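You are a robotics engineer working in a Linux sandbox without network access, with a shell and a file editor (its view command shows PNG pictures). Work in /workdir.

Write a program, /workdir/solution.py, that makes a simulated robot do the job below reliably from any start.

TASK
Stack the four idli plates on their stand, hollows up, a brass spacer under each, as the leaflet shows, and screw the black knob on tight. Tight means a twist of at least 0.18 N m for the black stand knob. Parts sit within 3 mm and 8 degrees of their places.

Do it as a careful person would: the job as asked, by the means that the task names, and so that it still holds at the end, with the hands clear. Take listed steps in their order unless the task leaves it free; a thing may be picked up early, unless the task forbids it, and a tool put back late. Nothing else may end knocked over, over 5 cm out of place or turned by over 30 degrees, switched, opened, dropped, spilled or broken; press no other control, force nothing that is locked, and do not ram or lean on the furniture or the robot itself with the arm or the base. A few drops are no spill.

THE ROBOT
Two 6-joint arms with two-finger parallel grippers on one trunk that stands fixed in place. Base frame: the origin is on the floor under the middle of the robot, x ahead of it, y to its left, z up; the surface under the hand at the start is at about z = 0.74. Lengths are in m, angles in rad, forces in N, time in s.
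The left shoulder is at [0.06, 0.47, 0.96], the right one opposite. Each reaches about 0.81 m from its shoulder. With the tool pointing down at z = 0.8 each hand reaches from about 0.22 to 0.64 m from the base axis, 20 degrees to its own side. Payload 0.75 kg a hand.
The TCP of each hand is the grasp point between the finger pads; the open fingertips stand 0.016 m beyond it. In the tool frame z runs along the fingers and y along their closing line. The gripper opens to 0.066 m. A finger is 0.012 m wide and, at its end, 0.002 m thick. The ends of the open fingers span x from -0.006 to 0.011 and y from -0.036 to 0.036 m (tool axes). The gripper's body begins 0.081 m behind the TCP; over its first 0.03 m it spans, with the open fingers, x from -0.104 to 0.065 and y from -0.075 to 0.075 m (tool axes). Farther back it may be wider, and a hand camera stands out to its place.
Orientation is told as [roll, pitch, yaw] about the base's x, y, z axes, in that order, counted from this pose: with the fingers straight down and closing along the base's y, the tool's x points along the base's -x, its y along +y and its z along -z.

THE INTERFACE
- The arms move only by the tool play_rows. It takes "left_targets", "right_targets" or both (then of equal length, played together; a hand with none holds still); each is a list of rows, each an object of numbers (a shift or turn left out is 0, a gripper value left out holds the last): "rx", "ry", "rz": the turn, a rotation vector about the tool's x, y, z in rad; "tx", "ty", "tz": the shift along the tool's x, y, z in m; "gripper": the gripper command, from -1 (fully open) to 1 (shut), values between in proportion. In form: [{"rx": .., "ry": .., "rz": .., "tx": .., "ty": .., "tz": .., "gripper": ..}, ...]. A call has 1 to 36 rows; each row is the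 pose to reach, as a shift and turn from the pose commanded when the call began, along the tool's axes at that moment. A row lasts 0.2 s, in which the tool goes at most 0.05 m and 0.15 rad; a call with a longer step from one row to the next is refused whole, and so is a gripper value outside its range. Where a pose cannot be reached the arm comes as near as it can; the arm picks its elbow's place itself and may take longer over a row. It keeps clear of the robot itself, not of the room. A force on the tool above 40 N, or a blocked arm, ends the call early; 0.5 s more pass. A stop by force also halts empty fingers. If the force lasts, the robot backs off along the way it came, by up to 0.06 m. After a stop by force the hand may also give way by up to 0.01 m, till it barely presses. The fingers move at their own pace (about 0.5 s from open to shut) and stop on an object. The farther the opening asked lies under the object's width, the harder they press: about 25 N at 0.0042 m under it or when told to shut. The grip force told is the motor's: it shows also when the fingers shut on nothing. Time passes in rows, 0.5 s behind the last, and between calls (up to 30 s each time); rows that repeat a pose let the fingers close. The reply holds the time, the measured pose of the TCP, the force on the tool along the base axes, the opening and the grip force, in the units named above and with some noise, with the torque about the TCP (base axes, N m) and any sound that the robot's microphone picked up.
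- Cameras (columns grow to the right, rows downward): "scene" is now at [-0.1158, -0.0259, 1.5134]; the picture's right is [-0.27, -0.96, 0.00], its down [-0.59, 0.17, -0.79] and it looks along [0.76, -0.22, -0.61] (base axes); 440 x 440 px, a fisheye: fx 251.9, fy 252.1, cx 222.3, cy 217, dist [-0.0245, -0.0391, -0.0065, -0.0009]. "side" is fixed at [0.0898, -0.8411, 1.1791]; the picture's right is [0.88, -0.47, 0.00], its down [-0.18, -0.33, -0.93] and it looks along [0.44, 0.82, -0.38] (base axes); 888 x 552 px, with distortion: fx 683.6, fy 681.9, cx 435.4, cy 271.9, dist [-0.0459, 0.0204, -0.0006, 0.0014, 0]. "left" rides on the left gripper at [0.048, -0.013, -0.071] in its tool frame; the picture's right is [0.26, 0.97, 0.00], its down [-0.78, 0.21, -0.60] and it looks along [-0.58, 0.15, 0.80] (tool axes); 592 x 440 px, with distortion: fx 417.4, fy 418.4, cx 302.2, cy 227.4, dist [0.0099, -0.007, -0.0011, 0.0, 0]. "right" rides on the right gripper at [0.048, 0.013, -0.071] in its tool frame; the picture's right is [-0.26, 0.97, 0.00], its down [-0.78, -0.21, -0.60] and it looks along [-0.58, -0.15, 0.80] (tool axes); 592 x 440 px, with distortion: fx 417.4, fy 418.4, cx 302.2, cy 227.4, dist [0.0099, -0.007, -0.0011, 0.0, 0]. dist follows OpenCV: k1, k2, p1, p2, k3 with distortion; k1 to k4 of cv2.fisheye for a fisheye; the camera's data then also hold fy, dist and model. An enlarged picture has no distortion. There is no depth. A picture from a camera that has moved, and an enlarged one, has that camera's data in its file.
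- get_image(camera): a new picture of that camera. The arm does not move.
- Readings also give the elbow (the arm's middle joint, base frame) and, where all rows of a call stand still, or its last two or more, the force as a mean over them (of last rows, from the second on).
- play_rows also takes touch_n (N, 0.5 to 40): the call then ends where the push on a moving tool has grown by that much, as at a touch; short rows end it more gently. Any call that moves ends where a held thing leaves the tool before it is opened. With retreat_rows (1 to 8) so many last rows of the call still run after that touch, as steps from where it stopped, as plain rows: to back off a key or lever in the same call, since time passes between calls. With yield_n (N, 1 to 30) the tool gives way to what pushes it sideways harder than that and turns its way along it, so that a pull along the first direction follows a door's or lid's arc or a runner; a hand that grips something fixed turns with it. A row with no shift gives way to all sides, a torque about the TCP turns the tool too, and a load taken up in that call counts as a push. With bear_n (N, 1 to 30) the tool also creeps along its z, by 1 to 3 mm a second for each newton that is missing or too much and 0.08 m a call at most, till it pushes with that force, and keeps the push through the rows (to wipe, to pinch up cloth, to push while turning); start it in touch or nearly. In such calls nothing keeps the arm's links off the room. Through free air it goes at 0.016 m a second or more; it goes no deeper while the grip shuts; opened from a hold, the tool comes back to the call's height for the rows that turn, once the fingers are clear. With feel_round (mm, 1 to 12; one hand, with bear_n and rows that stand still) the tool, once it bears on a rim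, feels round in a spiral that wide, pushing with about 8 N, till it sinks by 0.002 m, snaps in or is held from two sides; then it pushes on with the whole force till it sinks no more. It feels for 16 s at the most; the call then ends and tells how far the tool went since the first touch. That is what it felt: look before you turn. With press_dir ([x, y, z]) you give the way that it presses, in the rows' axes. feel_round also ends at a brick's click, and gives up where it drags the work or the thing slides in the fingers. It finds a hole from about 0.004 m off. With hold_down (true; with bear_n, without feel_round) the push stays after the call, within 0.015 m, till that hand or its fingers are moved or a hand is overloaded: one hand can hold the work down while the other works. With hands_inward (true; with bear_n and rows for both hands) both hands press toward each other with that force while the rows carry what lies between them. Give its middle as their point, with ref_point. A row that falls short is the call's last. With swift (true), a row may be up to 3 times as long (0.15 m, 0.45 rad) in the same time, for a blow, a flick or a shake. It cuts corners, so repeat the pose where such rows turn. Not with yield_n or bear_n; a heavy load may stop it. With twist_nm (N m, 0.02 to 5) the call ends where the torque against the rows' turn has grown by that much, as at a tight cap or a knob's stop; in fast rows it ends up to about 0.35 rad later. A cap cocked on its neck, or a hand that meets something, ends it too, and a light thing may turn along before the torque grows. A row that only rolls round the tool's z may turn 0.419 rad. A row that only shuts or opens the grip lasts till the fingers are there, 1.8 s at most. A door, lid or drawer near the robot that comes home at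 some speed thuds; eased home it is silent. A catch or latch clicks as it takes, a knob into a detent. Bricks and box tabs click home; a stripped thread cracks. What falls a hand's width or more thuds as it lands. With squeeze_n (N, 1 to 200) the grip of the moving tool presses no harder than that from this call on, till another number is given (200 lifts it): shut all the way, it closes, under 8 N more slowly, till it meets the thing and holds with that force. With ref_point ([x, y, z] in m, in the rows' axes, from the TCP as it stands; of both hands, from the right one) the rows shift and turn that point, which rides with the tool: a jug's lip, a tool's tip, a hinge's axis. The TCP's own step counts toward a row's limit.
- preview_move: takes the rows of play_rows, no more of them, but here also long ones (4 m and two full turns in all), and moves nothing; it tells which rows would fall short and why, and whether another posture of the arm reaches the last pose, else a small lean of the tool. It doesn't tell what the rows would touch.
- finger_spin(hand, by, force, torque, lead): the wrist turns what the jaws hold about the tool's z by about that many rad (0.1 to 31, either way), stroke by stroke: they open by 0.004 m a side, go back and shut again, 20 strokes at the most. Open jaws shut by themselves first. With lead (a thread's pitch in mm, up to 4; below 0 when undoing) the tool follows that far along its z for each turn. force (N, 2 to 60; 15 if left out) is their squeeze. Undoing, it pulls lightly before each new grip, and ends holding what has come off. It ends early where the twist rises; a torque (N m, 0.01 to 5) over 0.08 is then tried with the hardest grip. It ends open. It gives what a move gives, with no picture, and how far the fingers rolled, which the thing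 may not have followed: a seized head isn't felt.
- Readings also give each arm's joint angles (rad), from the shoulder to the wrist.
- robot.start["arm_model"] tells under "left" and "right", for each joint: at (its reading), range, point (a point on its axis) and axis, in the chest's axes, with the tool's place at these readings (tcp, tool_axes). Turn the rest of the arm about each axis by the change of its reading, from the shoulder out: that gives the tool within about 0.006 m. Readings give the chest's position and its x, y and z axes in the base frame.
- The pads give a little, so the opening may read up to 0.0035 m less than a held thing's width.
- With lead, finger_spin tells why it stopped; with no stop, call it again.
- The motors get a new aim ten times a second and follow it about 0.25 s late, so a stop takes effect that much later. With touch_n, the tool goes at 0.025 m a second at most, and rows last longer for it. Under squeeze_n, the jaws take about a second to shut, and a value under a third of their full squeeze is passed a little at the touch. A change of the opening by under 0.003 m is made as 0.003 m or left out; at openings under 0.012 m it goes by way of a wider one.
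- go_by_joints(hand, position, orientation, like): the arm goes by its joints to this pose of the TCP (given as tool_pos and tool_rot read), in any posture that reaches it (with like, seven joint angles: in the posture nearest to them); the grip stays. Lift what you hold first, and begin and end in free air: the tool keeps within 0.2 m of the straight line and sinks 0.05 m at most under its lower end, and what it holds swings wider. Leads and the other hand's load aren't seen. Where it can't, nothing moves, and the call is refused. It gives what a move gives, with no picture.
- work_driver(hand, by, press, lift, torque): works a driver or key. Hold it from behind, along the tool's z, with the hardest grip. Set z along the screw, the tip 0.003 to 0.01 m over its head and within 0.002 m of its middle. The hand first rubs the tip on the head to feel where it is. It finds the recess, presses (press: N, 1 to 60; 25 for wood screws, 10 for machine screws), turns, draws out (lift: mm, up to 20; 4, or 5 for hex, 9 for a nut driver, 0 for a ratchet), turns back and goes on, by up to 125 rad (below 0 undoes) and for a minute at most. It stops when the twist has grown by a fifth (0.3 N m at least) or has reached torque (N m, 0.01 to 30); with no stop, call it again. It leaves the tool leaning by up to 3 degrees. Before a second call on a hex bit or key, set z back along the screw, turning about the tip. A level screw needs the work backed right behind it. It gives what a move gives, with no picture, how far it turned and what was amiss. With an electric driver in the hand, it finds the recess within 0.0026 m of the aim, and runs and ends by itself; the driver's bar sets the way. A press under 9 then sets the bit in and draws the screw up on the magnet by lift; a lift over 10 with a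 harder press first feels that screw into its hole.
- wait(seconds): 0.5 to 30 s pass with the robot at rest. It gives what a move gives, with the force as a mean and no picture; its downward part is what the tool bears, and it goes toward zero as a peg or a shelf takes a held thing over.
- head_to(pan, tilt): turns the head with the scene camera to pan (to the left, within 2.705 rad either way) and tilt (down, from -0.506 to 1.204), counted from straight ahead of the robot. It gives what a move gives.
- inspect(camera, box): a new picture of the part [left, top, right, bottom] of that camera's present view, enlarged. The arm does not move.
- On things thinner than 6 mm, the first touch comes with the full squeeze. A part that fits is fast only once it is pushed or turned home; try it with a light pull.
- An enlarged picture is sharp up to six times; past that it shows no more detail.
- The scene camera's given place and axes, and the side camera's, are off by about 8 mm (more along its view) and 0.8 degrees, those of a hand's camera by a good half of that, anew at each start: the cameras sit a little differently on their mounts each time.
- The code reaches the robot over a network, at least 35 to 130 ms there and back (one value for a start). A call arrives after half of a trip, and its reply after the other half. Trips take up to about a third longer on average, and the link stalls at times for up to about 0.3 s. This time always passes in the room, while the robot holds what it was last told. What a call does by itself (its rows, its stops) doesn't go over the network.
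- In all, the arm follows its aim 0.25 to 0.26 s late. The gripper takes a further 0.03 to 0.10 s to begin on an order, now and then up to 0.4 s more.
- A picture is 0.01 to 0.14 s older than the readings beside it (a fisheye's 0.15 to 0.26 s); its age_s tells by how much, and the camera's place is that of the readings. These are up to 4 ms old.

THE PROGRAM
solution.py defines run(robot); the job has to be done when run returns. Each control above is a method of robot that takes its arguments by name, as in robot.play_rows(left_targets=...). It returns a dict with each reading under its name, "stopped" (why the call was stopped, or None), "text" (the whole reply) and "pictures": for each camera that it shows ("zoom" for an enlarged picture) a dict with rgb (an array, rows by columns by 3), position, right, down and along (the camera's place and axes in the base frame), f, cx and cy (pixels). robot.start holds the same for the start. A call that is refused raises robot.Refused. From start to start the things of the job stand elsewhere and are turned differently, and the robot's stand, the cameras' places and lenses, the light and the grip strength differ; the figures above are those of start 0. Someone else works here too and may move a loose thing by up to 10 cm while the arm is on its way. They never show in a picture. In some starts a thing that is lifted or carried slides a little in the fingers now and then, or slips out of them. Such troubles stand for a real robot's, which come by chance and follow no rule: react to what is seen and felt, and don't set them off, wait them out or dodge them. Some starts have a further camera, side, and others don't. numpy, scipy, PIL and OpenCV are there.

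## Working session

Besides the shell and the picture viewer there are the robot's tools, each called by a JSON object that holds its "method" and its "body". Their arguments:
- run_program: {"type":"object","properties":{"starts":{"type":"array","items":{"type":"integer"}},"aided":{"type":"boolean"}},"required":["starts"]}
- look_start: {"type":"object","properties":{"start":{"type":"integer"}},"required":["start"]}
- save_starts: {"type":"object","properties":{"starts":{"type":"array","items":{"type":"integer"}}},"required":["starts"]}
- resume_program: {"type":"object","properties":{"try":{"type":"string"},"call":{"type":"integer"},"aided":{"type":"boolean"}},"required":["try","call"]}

Start 0 reads:
time: 0.0
left_tool_pos: [0.3177, 0.1537, 1.0555]
left_tool_rot: [0.012, 0.011, -0.003]
left_force: [0.3, 0.0, -0.6]
left_torque: [-0.01, 0.0, 0.05]
left_gripper_width: 0.066
left_gripper_force: 0.1
left_joint angles: [0.887, 0.178, 0.0, 1.358, 0.002, 1.623, 0.883]
left_elbow: [0.1309, 0.383, 1.245]
right_tool_pos: [0.3334, -0.1144, 1.0293]
right_tool_rot: [-0.014, 0.01, 0.005]
right_force: [-0.2, 0.1, -0.6]
right_torque: [0.04, -0.01, -0.06]
right_gripper_width: 0.066
right_gripper_force: 0.0
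right_joint angles: [0.916, 0.325, 0.0, 1.236, 0.0, 1.599, 0.909]
right_elbow: [0.153, -0.35, 1.2251]
chest position: [-0.0, -0.0001, 0.96]
chest axes: [[1.0, 0.0, 0.0], [0.0, 1.0, 0.0], [0.0, 0.0, 1.0]]
head pan, tilt: [-0.276, 0.656]
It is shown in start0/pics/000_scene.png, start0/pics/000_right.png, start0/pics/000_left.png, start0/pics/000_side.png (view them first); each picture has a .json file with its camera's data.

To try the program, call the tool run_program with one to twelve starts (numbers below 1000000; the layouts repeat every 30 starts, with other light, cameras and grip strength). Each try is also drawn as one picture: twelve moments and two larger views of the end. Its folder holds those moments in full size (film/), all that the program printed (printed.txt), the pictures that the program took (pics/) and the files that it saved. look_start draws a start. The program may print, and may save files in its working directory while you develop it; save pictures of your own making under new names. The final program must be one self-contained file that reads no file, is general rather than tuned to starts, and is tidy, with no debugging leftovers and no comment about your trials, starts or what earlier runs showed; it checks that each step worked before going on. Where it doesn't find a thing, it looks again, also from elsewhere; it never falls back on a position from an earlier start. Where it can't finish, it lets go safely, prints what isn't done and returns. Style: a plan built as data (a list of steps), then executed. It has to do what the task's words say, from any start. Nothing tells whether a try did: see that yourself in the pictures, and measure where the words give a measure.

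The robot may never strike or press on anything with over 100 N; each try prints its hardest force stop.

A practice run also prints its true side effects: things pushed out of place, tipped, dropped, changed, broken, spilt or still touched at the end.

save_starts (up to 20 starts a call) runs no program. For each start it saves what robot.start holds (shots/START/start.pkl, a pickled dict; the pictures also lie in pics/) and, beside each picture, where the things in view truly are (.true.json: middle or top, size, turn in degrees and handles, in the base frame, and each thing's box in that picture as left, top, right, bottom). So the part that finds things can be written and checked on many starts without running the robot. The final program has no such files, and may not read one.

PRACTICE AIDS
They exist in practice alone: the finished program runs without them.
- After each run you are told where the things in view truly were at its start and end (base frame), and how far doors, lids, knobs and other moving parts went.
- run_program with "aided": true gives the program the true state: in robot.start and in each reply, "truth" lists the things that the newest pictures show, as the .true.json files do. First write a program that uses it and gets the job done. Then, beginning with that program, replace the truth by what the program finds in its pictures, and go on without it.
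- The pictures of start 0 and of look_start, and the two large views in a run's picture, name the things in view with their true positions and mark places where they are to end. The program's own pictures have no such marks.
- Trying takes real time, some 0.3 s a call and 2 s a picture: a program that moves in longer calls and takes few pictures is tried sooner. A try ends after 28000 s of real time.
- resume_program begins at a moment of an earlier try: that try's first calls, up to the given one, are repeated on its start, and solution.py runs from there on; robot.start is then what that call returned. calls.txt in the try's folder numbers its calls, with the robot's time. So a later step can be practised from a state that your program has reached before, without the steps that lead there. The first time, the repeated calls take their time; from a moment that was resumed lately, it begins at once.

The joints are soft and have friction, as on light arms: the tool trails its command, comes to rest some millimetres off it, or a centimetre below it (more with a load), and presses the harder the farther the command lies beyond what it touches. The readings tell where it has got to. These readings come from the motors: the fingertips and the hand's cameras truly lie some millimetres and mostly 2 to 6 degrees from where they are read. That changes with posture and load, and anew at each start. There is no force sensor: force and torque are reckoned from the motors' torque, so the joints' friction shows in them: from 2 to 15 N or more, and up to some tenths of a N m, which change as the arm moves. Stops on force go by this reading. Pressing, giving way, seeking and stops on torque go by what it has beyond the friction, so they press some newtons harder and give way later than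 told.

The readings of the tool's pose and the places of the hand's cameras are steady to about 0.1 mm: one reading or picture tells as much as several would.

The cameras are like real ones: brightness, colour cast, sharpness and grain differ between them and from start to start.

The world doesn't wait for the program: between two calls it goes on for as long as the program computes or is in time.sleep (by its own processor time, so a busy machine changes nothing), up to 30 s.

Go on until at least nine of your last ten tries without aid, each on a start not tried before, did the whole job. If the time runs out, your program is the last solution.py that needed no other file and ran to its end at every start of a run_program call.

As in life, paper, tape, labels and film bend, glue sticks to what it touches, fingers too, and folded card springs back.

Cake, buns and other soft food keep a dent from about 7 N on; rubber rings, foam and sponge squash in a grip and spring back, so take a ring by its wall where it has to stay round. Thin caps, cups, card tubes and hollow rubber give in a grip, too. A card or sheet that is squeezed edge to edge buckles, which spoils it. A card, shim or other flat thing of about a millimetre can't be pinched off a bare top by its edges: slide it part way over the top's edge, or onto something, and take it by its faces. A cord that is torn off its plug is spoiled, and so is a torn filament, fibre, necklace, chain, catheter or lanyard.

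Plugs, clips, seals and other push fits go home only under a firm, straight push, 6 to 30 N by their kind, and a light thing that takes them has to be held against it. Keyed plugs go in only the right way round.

```bash
cd /workdir; ls -laR . | head -50; cat start0/pics/*.json; nproc; free -g; python3 -c "import numpy, scipy, cv2, PIL; print(numpy.__version__, scipy.__version__, cv2.__version__, PIL.__version__)"
```

```text
.:
total 16
drwxr-xr-x  4 agent agent 4096 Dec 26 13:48 .
drwxr-xr-x 22 root  root  4096 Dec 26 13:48 ..
drwxr-xr-x  2 agent agent 4096 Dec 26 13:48 pics
drwxr-xr-x  3 agent agent 4096 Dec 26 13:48 start0

./pics:
total 8
drwxr-xr-x 2 agent agent 4096 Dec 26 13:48 .
drwxr-xr-x 4 agent agent 4096 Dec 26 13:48 ..

./start0:
total 12
drwxr-xr-x 3 agent agent 4096 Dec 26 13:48 .
drwxr-xr-x 4 agent agent 4096 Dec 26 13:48 ..
drwxr-xr-x 2 agent agent 4096 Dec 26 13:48 pics

./start0/pics:
total 1564
drwxr-xr-x 2 agent agent   4096 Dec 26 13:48 .
drwxr-xr-x 3 agent agent   4096 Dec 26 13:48 ..
-rw-r--r-- 1 agent agent    271 Jan  1  1970 000_left.json
-rw-r--r-- 1 agent agent 404653 Jan  1  1970 000_left.png
-rw-r--r-- 1 agent agent    274 Jan  1  1970 000_right.json
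-rw-r--r-- 1 agent agent 311856 Jan  1  1970 000_right.png
-rw-r--r-- 1 agent agent    278 Jan  1  1970 000_scene.json
-rw-r--r-- 1 agent agent 280115 Jan  1  1970 000_scene.png
-rw-r--r-- 1 agent agent    277 Jan  1  1970 000_side.json
-rw-r--r-- 1 agent agent 572178 Jan  1  1970 000_side.png
{"position": [0.2701, 0.1397, 1.1264], "right": [-0.2531, 0.9673, 0.0137], "down": [0.7831, 0.1965, 0.59], "along": [0.5681, 0.1601, -0.8073], "f": 417.4, "cx": 302.2, "cy": 227.4, "fy": 418.4, "dist": [0.0099, -0.007, -0.0011, 0.0, 0], "model": "radial", "age_s": 0.051}{"position": [0.2859, -0.1014, 1.1008], "right": [0.2513, 0.9678, -0.0167], "down": [0.7827, -0.193, 0.5916], "along": [0.5693, -0.1617, -0.806], "f": 417.4, "cx": 302.2, "cy": 227.4, "fy": 418.4, "dist": [0.0099, -0.007, -0.0011, 0.0, 0], "model": "radial", "age_s": 0.023}{"position": [-0.1158, -0.0259, 1.5134], "right": [-0.2729, -0.962, 0.0], "down": [-0.5876, 0.1667, -0.7918], "along": [0.7617, -0.2161, -0.6108], "f": 251.9, "cx": 222.3, "cy": 217.0, "fy": 252.1, "dist": [-0.0245, -0.0391, -0.0065, -0.0009], "model": "fisheye", "age_s": 0.24}{"position": [0.0898, -0.8411, 1.1791], "right": [0.8811, -0.473, 0.0], "down": [-0.1776, -0.3309, -0.9268], "along": [0.4383, 0.8166, -0.3756], "f": 683.6, "cx": 435.4, "cy": 271.9, "fy": 681.9, "dist": [-0.0459, 0.0204, -0.0006, 0.0014, 0], "model": "radial", "age_s": 0.044}2
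               total        used        free      shared  buff/cache   available
Mem:               3           0           3           0           0           3
Swap:              0           0           0
2.3.5 1.16.1 4.12.0 12.3.0
```

View /workdir/start0/pics/000_scene.png

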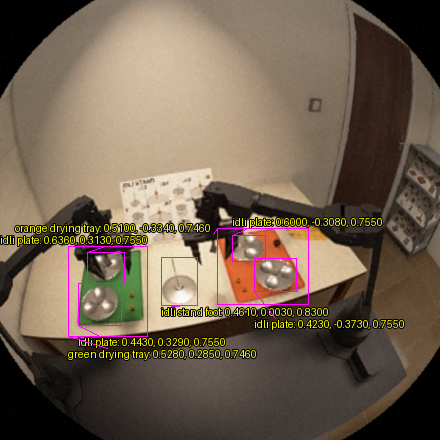

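View /workdir/start0/pics/000_side.png

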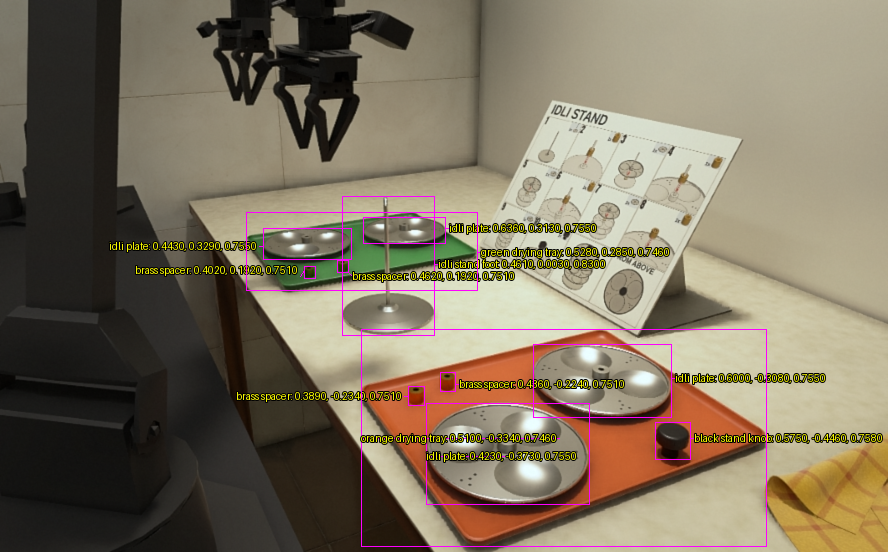

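View /workdir/start0/pics/000_left.png

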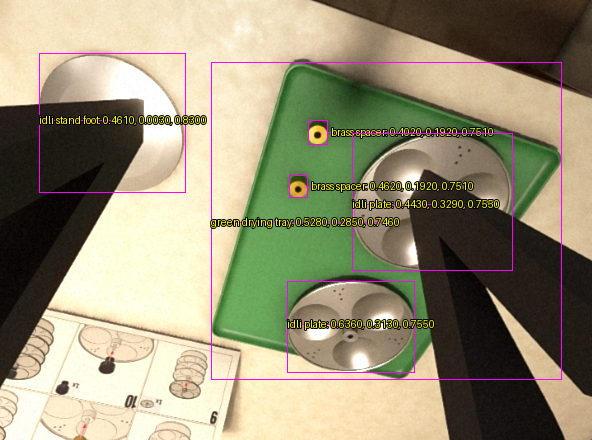

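View /workdir/start0/pics/000_right.png

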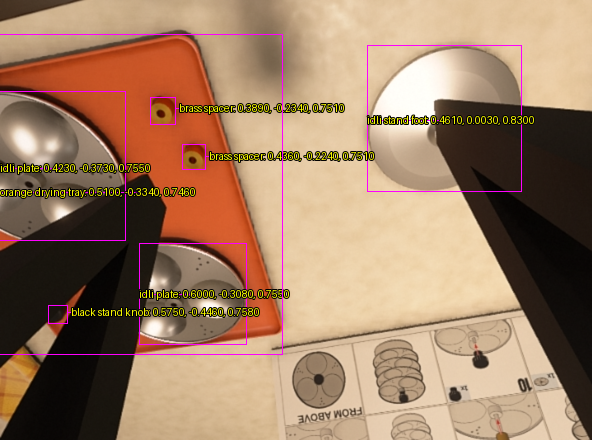

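{"method": "save_starts", "body": {"starts": [0,1,2,3,4,5,6,7,8,9,10,11,12,13,14,15,16,17,18,19]}}

```text
shots/0: start.pkl, pics/000_scene.true.json, pics/000_right.true.json, pics/000_left.true.json, pics/000_side.true.json
shots/1: start.pkl, pics/000_scene.true.json, pics/000_right.true.json, pics/000_left.true.json, pics/000_side.true.json
shots/2: start.pkl, pics/000_scene.true.json, pics/000_right.true.json, pics/000_left.true.json, pics/000_side.true.json
shots/3: start.pkl, pics/000_scene.true.json, pics/000_right.true.json, pics/000_left.true.json, pics/000_side.true.json
shots/4: start.pkl, pics/000_scene.true.json, pics/000_right.true.json, pics/000_left.true.json, pics/000_side.true.json
shots/5: start.pkl, pics/000_scene.true.json, pics/000_right.true.json, pics/000_left.true.json, pics/000_side.true.json
shots/6: start.pkl, pics/000_scene.true.json, pics/000_right.true.json, pics/000_left.true.json, pics/000_side.true.json
shots/7: start.pkl, pics/000_scene.true.json, pics/000_right.true.json, pics/000_left.true.json, pics/000_side.true.json
shots/8: start.pkl, pics/000_scene.true.json, pics/000_right.true.json, pics/000_left.true.json, pics/000_side.true.json
shots/9: start.pkl, pics/000_scene.true.json, pics/000_right.true.json, pics/000_left.true.json, pics/000_side.true.json
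shots/10: start.pkl, pics/000_scene.true.json, pics/000_right.true.json, pics/000_left.true.json, pics/000_side.true.json
shots/11: start.pkl, pics/000_scene.true.json, pics/000_right.true.json, pics/000_left.true.json, pics/000_side.true.json
shots/12: start.pkl, pics/000_scene.true.json, pics/000_right.true.json, pics/000_left.true.json, pics/000_side.true.json
shots/13: start.pkl, pics/000_scene.true.json, pics/000_right.true.json, pics/000_left.true.json, pics/000_side.true.json
shots/14: start.pkl, pics/000_scene.true.json, pics/000_right.true.json, pics/000_left.true.json, pics/000_side.true.json
shots/15: start.pkl, pics/000_scene.true.json, pics/000_right.true.json, pics/000_left.true.json, pics/000_side.true.json
shots/16: start.pkl, pics/000_scene.true.json, pics/000_right.true.json, pics/000_left.true.json, pics/000_side.true.json
shots/17: start.pkl, pics/000_scene.true.json, pics/000_right.true.json, pics/000_left.true.json, pics/000_side.true.json
shots/18: start.pkl, pics/000_scene.true.json, pics/000_right.true.json, pics/000_left.true.json, pics/000_side.true.json
shots/19: start.pkl, pics/000_scene.true.json, pics/000_right.true.json, pics/000_left.true.json, pics/000_side.true.json
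```

```bash
cd /workdir; cat > solution.py <<'EOF'
import pickle
def run(robot):
    s=robot.start
    print({k:(v if k not in('pictures',) else list(v)) for k,v in s.items()})
    r=robot.inspect(camera='side',box=[480,90,760,345])
    print(r['text'])
    r=robot.inspect(camera='scene',box=[115,160,225,240])
    r=robot.inspect(camera='side',box=[330,185,450,340])
    r=robot.inspect(camera='side',box=[400,330,700,510])
    print({k:v for k,v in r['pictures']['zoom'].items() if k!='rgb'}, r['pictures']['zoom']['rgb'].shape)
EOF
```

```text
(no output)
```

{"method": "run_program", "body": {"starts": [0], "aided": true}}

```text
start 0: the program ran to its end; ended at 0 s after 4 calls; force stops 0; side effects: none; picture: runs/002_start0/film.png
truly, at the start (base frame, m): idli stand foot middle [0.461, 0.003, 0.83], turned 43.0 degrees; brass spacer middle [0.402, 0.192, 0.751], turned -91.0 degrees; idli plate middle [0.443, 0.329, 0.755], turned -91.0 degrees; brass spacer middle [0.389, -0.234, 0.751], turned -92.0 degrees; idli plate middle [0.423, -0.373, 0.755], turned -67.0 degrees; brass spacer middle [0.462, 0.192, 0.751], turned -91.0 degrees; idli plate middle [0.636, 0.313, 0.755], turned -178.0 degrees; brass spacer middle [0.436, -0.224, 0.751], turned 87.0 degrees; idli plate middle [0.6, -0.308, 0.755], turned -17.0 degrees; black stand knob middle [0.575, -0.446, 0.758], turned 173.0 degrees; green drying tray middle [0.528, 0.285, 0.746], turned -91.0 degrees; orange drying tray middle [0.51, -0.334, 0.746], turned -92.0 degrees
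truly, at the end (base frame, m): idli stand foot middle [0.461, 0.003, 0.83], turned 43.0 degrees; brass spacer middle [0.402, 0.192, 0.751], turned -91.0 degrees; idli plate middle [0.443, 0.329, 0.755], turned -91.0 degrees; brass spacer middle [0.389, -0.234, 0.751], turned -92.0 degrees; idli plate middle [0.423, -0.373, 0.755], turned -67.0 degrees; brass spacer middle [0.462, 0.192, 0.751], turned -91.0 degrees; idli plate middle [0.636, 0.313, 0.755], turned -178.0 degrees; brass spacer middle [0.436, -0.224, 0.751], turned 87.0 degrees; idli plate middle [0.6, -0.308, 0.755], turned -17.0 degrees; black stand knob middle [0.575, -0.446, 0.758], turned 173.0 degrees; green drying tray middle [0.528, 0.285, 0.746], turned -91.0 degrees; orange drying tray middle [0.51, -0.334, 0.746], turned -92.0 degrees
': [0.744, 0.759]}, {'name': 'idli plate', 'centre': [0.6, -0.308, 0.755], 'size': [0.162, 0.162, 0.023], 'yaw': -17.0, 'tilt': 0, 'foot_top_z': [0.744, 0.767]}, {'name': 'black stand knob', 'centre': [0.575, -0.446, 0.758], 'size': [0.032, 0.032, 0.029], 'yaw': 173.0, 'tilt': 0, 'foot_top_z': [0.744, 0.773]}, {'name': 'green drying tray', 'centre': [0.528, 0.285, 0.746], 'size': [0.28, 0.36, 0.013], 'yaw': -91.0, 'tilt': 0, 'foot_top_z': [0.74, 0.753]}, {'name': 'orange drying tray', 'centre': [0.51, -0.334, 0.746], 'size': [0.28, 0.36, 0.013], 'yaw': -92.0, 'tilt': 0, 'foot_top_z': [0.74, 0.753]}], 'pictures': ['scene', 'right', 'left', 'side'], 'arm_model': {'left': {'at': [0.88645, 0.17767, 0.0, 1.35804, 0.0014, 1.62281, 0.88279], 'range': [[-3.05433, 3.05433], [-1.81514, 1.22173], [0.0, 0.0], [0.03491, 3.10669], [-3.05433, 3.05433], [-1.8326, 2.19911], [-3.05433, 3.05433]], 'point': [[0.06, 0.47, -0.0481], [0.06, 0.47, 0.0], [0.06, 0.47, 0.0], [0.1306, 0.3835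, 0.2847], [0.2569, 0.2286, 0.2918], [0.3201, 0.1512, 0.2953], [0.3189, 0.1525, 0.1905]], 'axis': [[0.0, 0.0, -1.0], [0.7748, 0.6322, 0.0], [0.0, 0.0, 0.0], [0.7748, 0.6322, 0.0], [-0.6318, 0.7744, -0.0351], [0.7749, 0.6321, -0.0015], [0.0118, -0.0122, 0.9999]], 'slides': [False, False, False, False, False, False, False], 'tcp': [0.3178, 0.1536, 0.0955], 'tool_axes': [[-0.9999, 0.0029, 0.0111], [0.003, 0.9999, 0.0122], [-0.011, 0.0122, -0.9999]]}, 'right': {'at': [0.9156, 0.32393, 0.0, 1.23534, 0.0, 1.59942, 0.90984], 'range': [[-3.05433, 3.05433], [-1.81514, 1.22173], [0.0, 0.0], [0.03491, 3.10669], [-3.05433, 3.05433], [-1.8326, 2.19911], [-3.05433, 3.05433]], 'point': [[0.06, -0.47, -0.048], [0.06, -0.47, 0.0], [0.06, -0.47, 0.0], [0.1526, -0.3495, 0.2654], [0.2745, -0.1909, 0.2677], [0.3354, -0.1116, 0.2689], [0.3343, -0.1131, 0.1641]], 'axis': [[0.0, 0.0, 1.0], [-0.7929, 0.6093, 0.0], [0.0, 0.0, 0.0], [-0.7929, 0.6093, 0.0], [0.6093, 0.7929, 0.0114], [-0.7929, 0.6093, 0.0001], [-0.0106, -0.0137, -0.9999]], 'slides': [False, False, False, False, False, False, False], 'tcp': [0.3333, -0.1144, 0.0691], 'tool_axes': [[-0.9999, -0.0048, 0.0098], [-0.005, 0.9999, -0.0136], [-0.0098, -0.0136, -0.9999]]}}}
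2.13 times; it has an f, cx and cy of its own
{'position': array([ 0.0898, -0.8411,  1.1791]), 'right': array([ 0.8811, -0.473 ,  0.    ]), 'down': array([-0.1776, -0.3309, -0.9268]), 'along': array([ 0.4383,  0.8166, -0.3756]), 'f': 2004.2, 'cx': 104.7, 'cy': -164.6, 'age_s': 0.029} (549, 888, 3)
```

```bash
cd /workdir; ls -R runs/002_start0; cat runs/002_start0/calls.txt; head -c 5000 runs/002_start0/printed.txt; echo; cat shots/0/pics/000_side.true.json
```

```text
runs/002_start0:
calls.txt
film
film.png
pics
printed.txt
solution.py

runs/002_start0/film:
00_0s.png
01_0s.png
02_0s.png
03_0s.png
04_0s.png
05_0s.png
06_0s.png
07_0s.png
08_0s.png
09_0s.png
10_0s.png
11_0s.png

runs/002_start0/pics:
000_left.json
000_left.png
000_right.json
000_right.png
000_scene.json
000_scene.png
000_side.json
000_side.png
001_zoom.json
001_zoom.png
002_zoom.json
002_zoom.png
003_zoom.json
003_zoom.png
004_zoom.json
004_zoom.png
1 0.1 s inspect
2 0.2 s inspect
3 0.3 s inspect
4 0.4 s inspect
{'stopped': None, 'text': 'time: 0.0\nleft_tool_pos: [0.3177, 0.1537, 1.0555]\nleft_tool_rot: [0.012, 0.011, -0.003]\nleft_force: [0.3, 0.0, -0.6]\nleft_torque: [-0.01, 0.0, 0.05]\nleft_gripper_width: 0.066\nleft_gripper_force: 0.1\nleft_joint angles: [0.887, 0.178, 0.0, 1.358, 0.002, 1.623, 0.883]\nleft_elbow: [0.1309, 0.383, 1.245]\nright_tool_pos: [0.3334, -0.1144, 1.0293]\nright_tool_rot: [-0.014, 0.01, 0.005]\nright_force: [-0.2, 0.1, -0.6]\nright_torque: [0.04, -0.01, -0.06]\nright_gripper_width: 0.066\nright_gripper_force: 0.0\nright_joint angles: [0.916, 0.325, 0.0, 1.236, 0.0, 1.599, 0.909]\nright_elbow: [0.153, -0.35, 1.2251]\nchest position: [-0.0, -0.0001, 0.96]\nchest axes: [[1.0, 0.0, 0.0], [0.0, 1.0, 0.0], [0.0, 0.0, 1.0]]\nhead pan, tilt: [-0.276, 0.656]', 'time': 0.0, 'left_tool_pos':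 [0.3177, 0.1537, 1.0555], 'left_tool_rot': [0.012, 0.011, -0.003], 'left_force': [0.3, 0.0, -0.6], 'left_torque': [-0.01, 0.0, 0.05], 'left_gripper_width': 0.066, 'left_gripper_force': 0.1, 'left_joint angles': [0.887, 0.178, 0.0, 1.358, 0.002, 1.623, 0.883], 'left_elbow': [0.1309, 0.383, 1.245], 'right_tool_pos': [0.3334, -0.1144, 1.0293], 'right_tool_rot': [-0.014, 0.01, 0.005], 'right_force': [-0.2, 0.1, -0.6], 'right_torque': [0.04, -0.01, -0.06], 'right_gripper_width': 0.066, 'right_gripper_force': 0.0, 'right_joint angles': [0.916, 0.325, 0.0, 1.236, 0.0, 1.599, 0.909], 'right_elbow': [0.153, -0.35, 1.2251], 'chest position': [-0.0, -0.0001, 0.96], 'chest axes': [[1.0, 0.0, 0.0], [0.0, 1.0, 0.0], [0.0, 0.0, 1.0]], 'head pan, tilt': [-0.276, 0.656], 'truth': [{'name': 'idli stand foot', 'centre': [0.461, 0.003, 0.83], 'size': [0.136, 0.136, 0.18], 'yaw': 43.0, 'tilt': 0, 'foot_top_z': [0.74, 0.92]}, {'name': 'brass spacer', 'centre': [0.402, 0.192, 0.751], 'size': [0.018, 0.018, 0.015], 'yaw': -91.0, 'tilt': 0, 'foot_top_z': [0.744, 0.759]}, {'name': 'idli plate', 'centre': [0.443, 0.329, 0.755], 'size': [0.162, 0.162, 0.023], 'yaw': -91.0, 'tilt': 0, 'foot_top_z': [0.744, 0.767]}, {'name': 'brass spacer', 'centre': [0.389, -0.234, 0.751], 'size': [0.018, 0.018, 0.015], 'yaw': -92.0, 'tilt': 0, 'foot_top_z': [0.744, 0.759]}, {'name': 'idli plate', 'centre': [0.423, -0.373, 0.755], 'size': [0.162, 0.162, 0.023], 'yaw': -67.0, 'tilt': 0, 'foot_top_z': [0.744, 0.767]}, {'name': 'brass spacer', 'centre': [0.462, 0.192, 0.751], 'size': [0.018, 0.018, 0.015], 'yaw': -91.0, 'tilt': 0, 'foot_top_z': [0.744, 0.759]}, {'name': 'idli plate', 'centre': [0.636, 0.313, 0.755], 'size': [0.162, 0.162, 0.023], 'yaw': -178.0, 'tilt': 0, 'foot_top_z': [0.744, 0.767]}, {'name': 'brass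 spacer', 'centre': [0.436, -0.224, 0.751], 'size': [0.018, 0.018, 0.015], 'yaw': 87.0, 'tilt': 0, 'foot_top_z': [0.744, 0.759]}, {'name': 'idli plate', 'centre': [0.6, -0.308, 0.755], 'size': [0.162, 0.162, 0.023], 'yaw': -17.0, 'tilt': 0, 'foot_top_z': [0.744, 0.767]}, {'name': 'black stand knob', 'centre': [0.575, -0.446, 0.758], 'size': [0.032, 0.032, 0.029], 'yaw': 173.0, 'tilt': 0, 'foot_top_z': [0.744, 0.773]}, {'name': 'green drying tray', 'centre': [0.528, 0.285, 0.746], 'size': [0.28, 0.36, 0.013], 'yaw': -91.0, 'tilt': 0, 'foot_top_z': [0.74, 0.753]}, {'name': 'orange drying tray', 'centre': [0.51, -0.334, 0.746], 'size': [0.28, 0.36, 0.013], 'yaw': -92.0, 'tilt': 0, 'foot_top_z': [0.74, 0.753]}], 'pictures': ['scene', 'right', 'left', 'side'], 'arm_model': {'left': {'at': [0.88645, 0.17767, 0.0, 1.35804, 0.0014, 1.62281, 0.88279], 'range': [[-3.05433, 3.05433], [-1.81514, 1.22173], [0.0, 0.0], [0.03491, 3.10669], [-3.05433, 3.05433], [-1.8326, 2.19911], [-3.05433, 3.05433]], 'point': [[0.06, 0.47, -0.0481], [0.06, 0.47, 0.0], [0.06, 0.47, 0.0], [0.1306, 0.3835, 0.2847], [0.2569, 0.2286, 0.2918], [0.3201, 0.1512, 0.2953], [0.3189, 0.1525, 0.1905]], 'axis': [[0.0, 0.0, -1.0], [0.7748, 0.6322, 0.0], [0.0, 0.0, 0.0], [0.7748, 0.6322, 0.0], [-0.6318, 0.7744, -0.0351], [0.7749, 0.6321, -0.0015], [0.0118, -0.0122, 0.9999]], 'slides': [False, False, False, False, False, False, False], 'tcp': [0.3178, 0.1536, 0.0955], 'tool_axes': [[-0.9999, 0.0029, 0.0111], [0.003, 0.9999, 0.0122], [-0.011, 0.0122, -0.9999]]}, 'right': {'at': [0.9156, 0.32393, 0.0, 1.23534, 0.0, 1.59942, 0.90984], 'range': [[-3.05433, 3.05433], [-1.81514, 1.22173], [0.0, 0.0], [0.03491, 3.10669], [-3.05433, 3.05433], [-1.8326, 2.19911], [-3.05433, 3.05433]], 'point': [[0.06, -0.47, -0.048], [0.06, -0.47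, 0.0], [0.06, -0.47, 0.0], [0.1526, -0.3495, 0.2654], [0.2745, -0.1909, 0.2677], [0.3354, -0.1116, 0.2689], [0.3343, -0.1131, 0.1641]], 'axis': [[0.0, 0.0, 1.0], [-0.7929, 0.6093, 0.0], [0.0, 0.0, 0.0], [-0.7929, 0.6093, 0.0], [0.6093, 0.7929, 0.0114], [-0.7929, 0.6093, 0.0001], [-0.0106, -0.0137, -0.9999]], 'slides': [False, False, False, False, False, False, False], 'tcp': [0.3333, -0.1144, 0.0691], 'tool_axes': [[-0.9999, -0.0048, 0.0098], [-0.005, 0.9999, -0.0136], [-0.0098, -0.0136, -0.9999]]}}}
2.13 times; it has an f, cx and cy of its own
{'position': array([ 0.0898, -
{"time_s": 0.0, "things": [{"name": "idli stand foot", "centre": [0.461, 0.003, 0.83], "size": [0.136, 0.136, 0.18], "yaw": 43.0, "tilt": 0, "foot_top_z": [0.74, 0.92], "box": [342, 196, 434, 335]}, {"name": "brass spacer", "centre": [0.402, 0.192, 0.751], "size": [0.018, 0.018, 0.015], "yaw": -91.0, "tilt": 0, "foot_top_z": [0.744, 0.759], "box": [304, 266, 315, 278]}, {"name": "idli plate", "centre": [0.443, 0.329, 0.755], "size": [0.162, 0.162, 0.023], "yaw": -91.0, "tilt": 0, "foot_top_z": [0.744, 0.767], "box": [263, 228, 351, 259]}, {"name": "brass spacer", "centre": [0.389, -0.234, 0.751], "size": [0.018, 0.018, 0.015], "yaw": -92.0, "tilt": 0, "foot_top_z": [0.744, 0.759], "box": [408, 386, 424, 405]}, {"name": "idli plate", "centre": [0.423, -0.373, 0.755], "size": [0.162, 0.162, 0.023], "yaw": -67.0, "tilt": 0, "foot_top_z": [0.744, 0.767], "box": [426, 403, 589, 504]}, {"name": "brass spacer", "centre": [0.462, 0.192, 0.751], "size": [0.018, 0.018, 0.015], "yaw": -91.0, "tilt": 0, "foot_top_z": [0.744, 0.759], "box": [337, 260, 348, 272]}, {"name": "idli plate", "centre": [0.636, 0.313, 0.755], "size": [0.162, 0.162, 0.023], "yaw": -178.0, "tilt": 0, "foot_top_z": [0.744, 0.767], "box":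 [363, 217, 445, 243]}, {"name": "brass spacer", "centre": [0.436, -0.224, 0.751], "size": [0.018, 0.018, 0.015], "yaw": 87.0, "tilt": 0, "foot_top_z": [0.744, 0.759], "box": [440, 372, 455, 391]}, {"name": "idli plate", "centre": [0.6, -0.308, 0.755], "size": [0.162, 0.162, 0.023], "yaw": -17.0, "tilt": 0, "foot_top_z": [0.744, 0.767], "box": [533, 344, 671, 417]}, {"name": "black stand knob", "centre": [0.575, -0.446, 0.758], "size": [0.032, 0.032, 0.029], "yaw": 173.0, "tilt": 0, "foot_top_z": [0.744, 0.773], "box": [655, 422, 690, 459]}, {"name": "green drying tray", "centre": [0.528, 0.285, 0.746], "size": [0.28, 0.36, 0.013], "yaw": -91.0, "tilt": 0, "foot_top_z": [0.74, 0.753], "box": [246, 212, 477, 290]}, {"name": "orange drying tray", "centre": [0.51, -0.334, 0.746], "size": [0.28, 0.36, 0.013], "yaw": -92.0, "tilt": 0, "foot_top_z": [0.74, 0.753], "box": [361, 329, 766, 546]}]}
```

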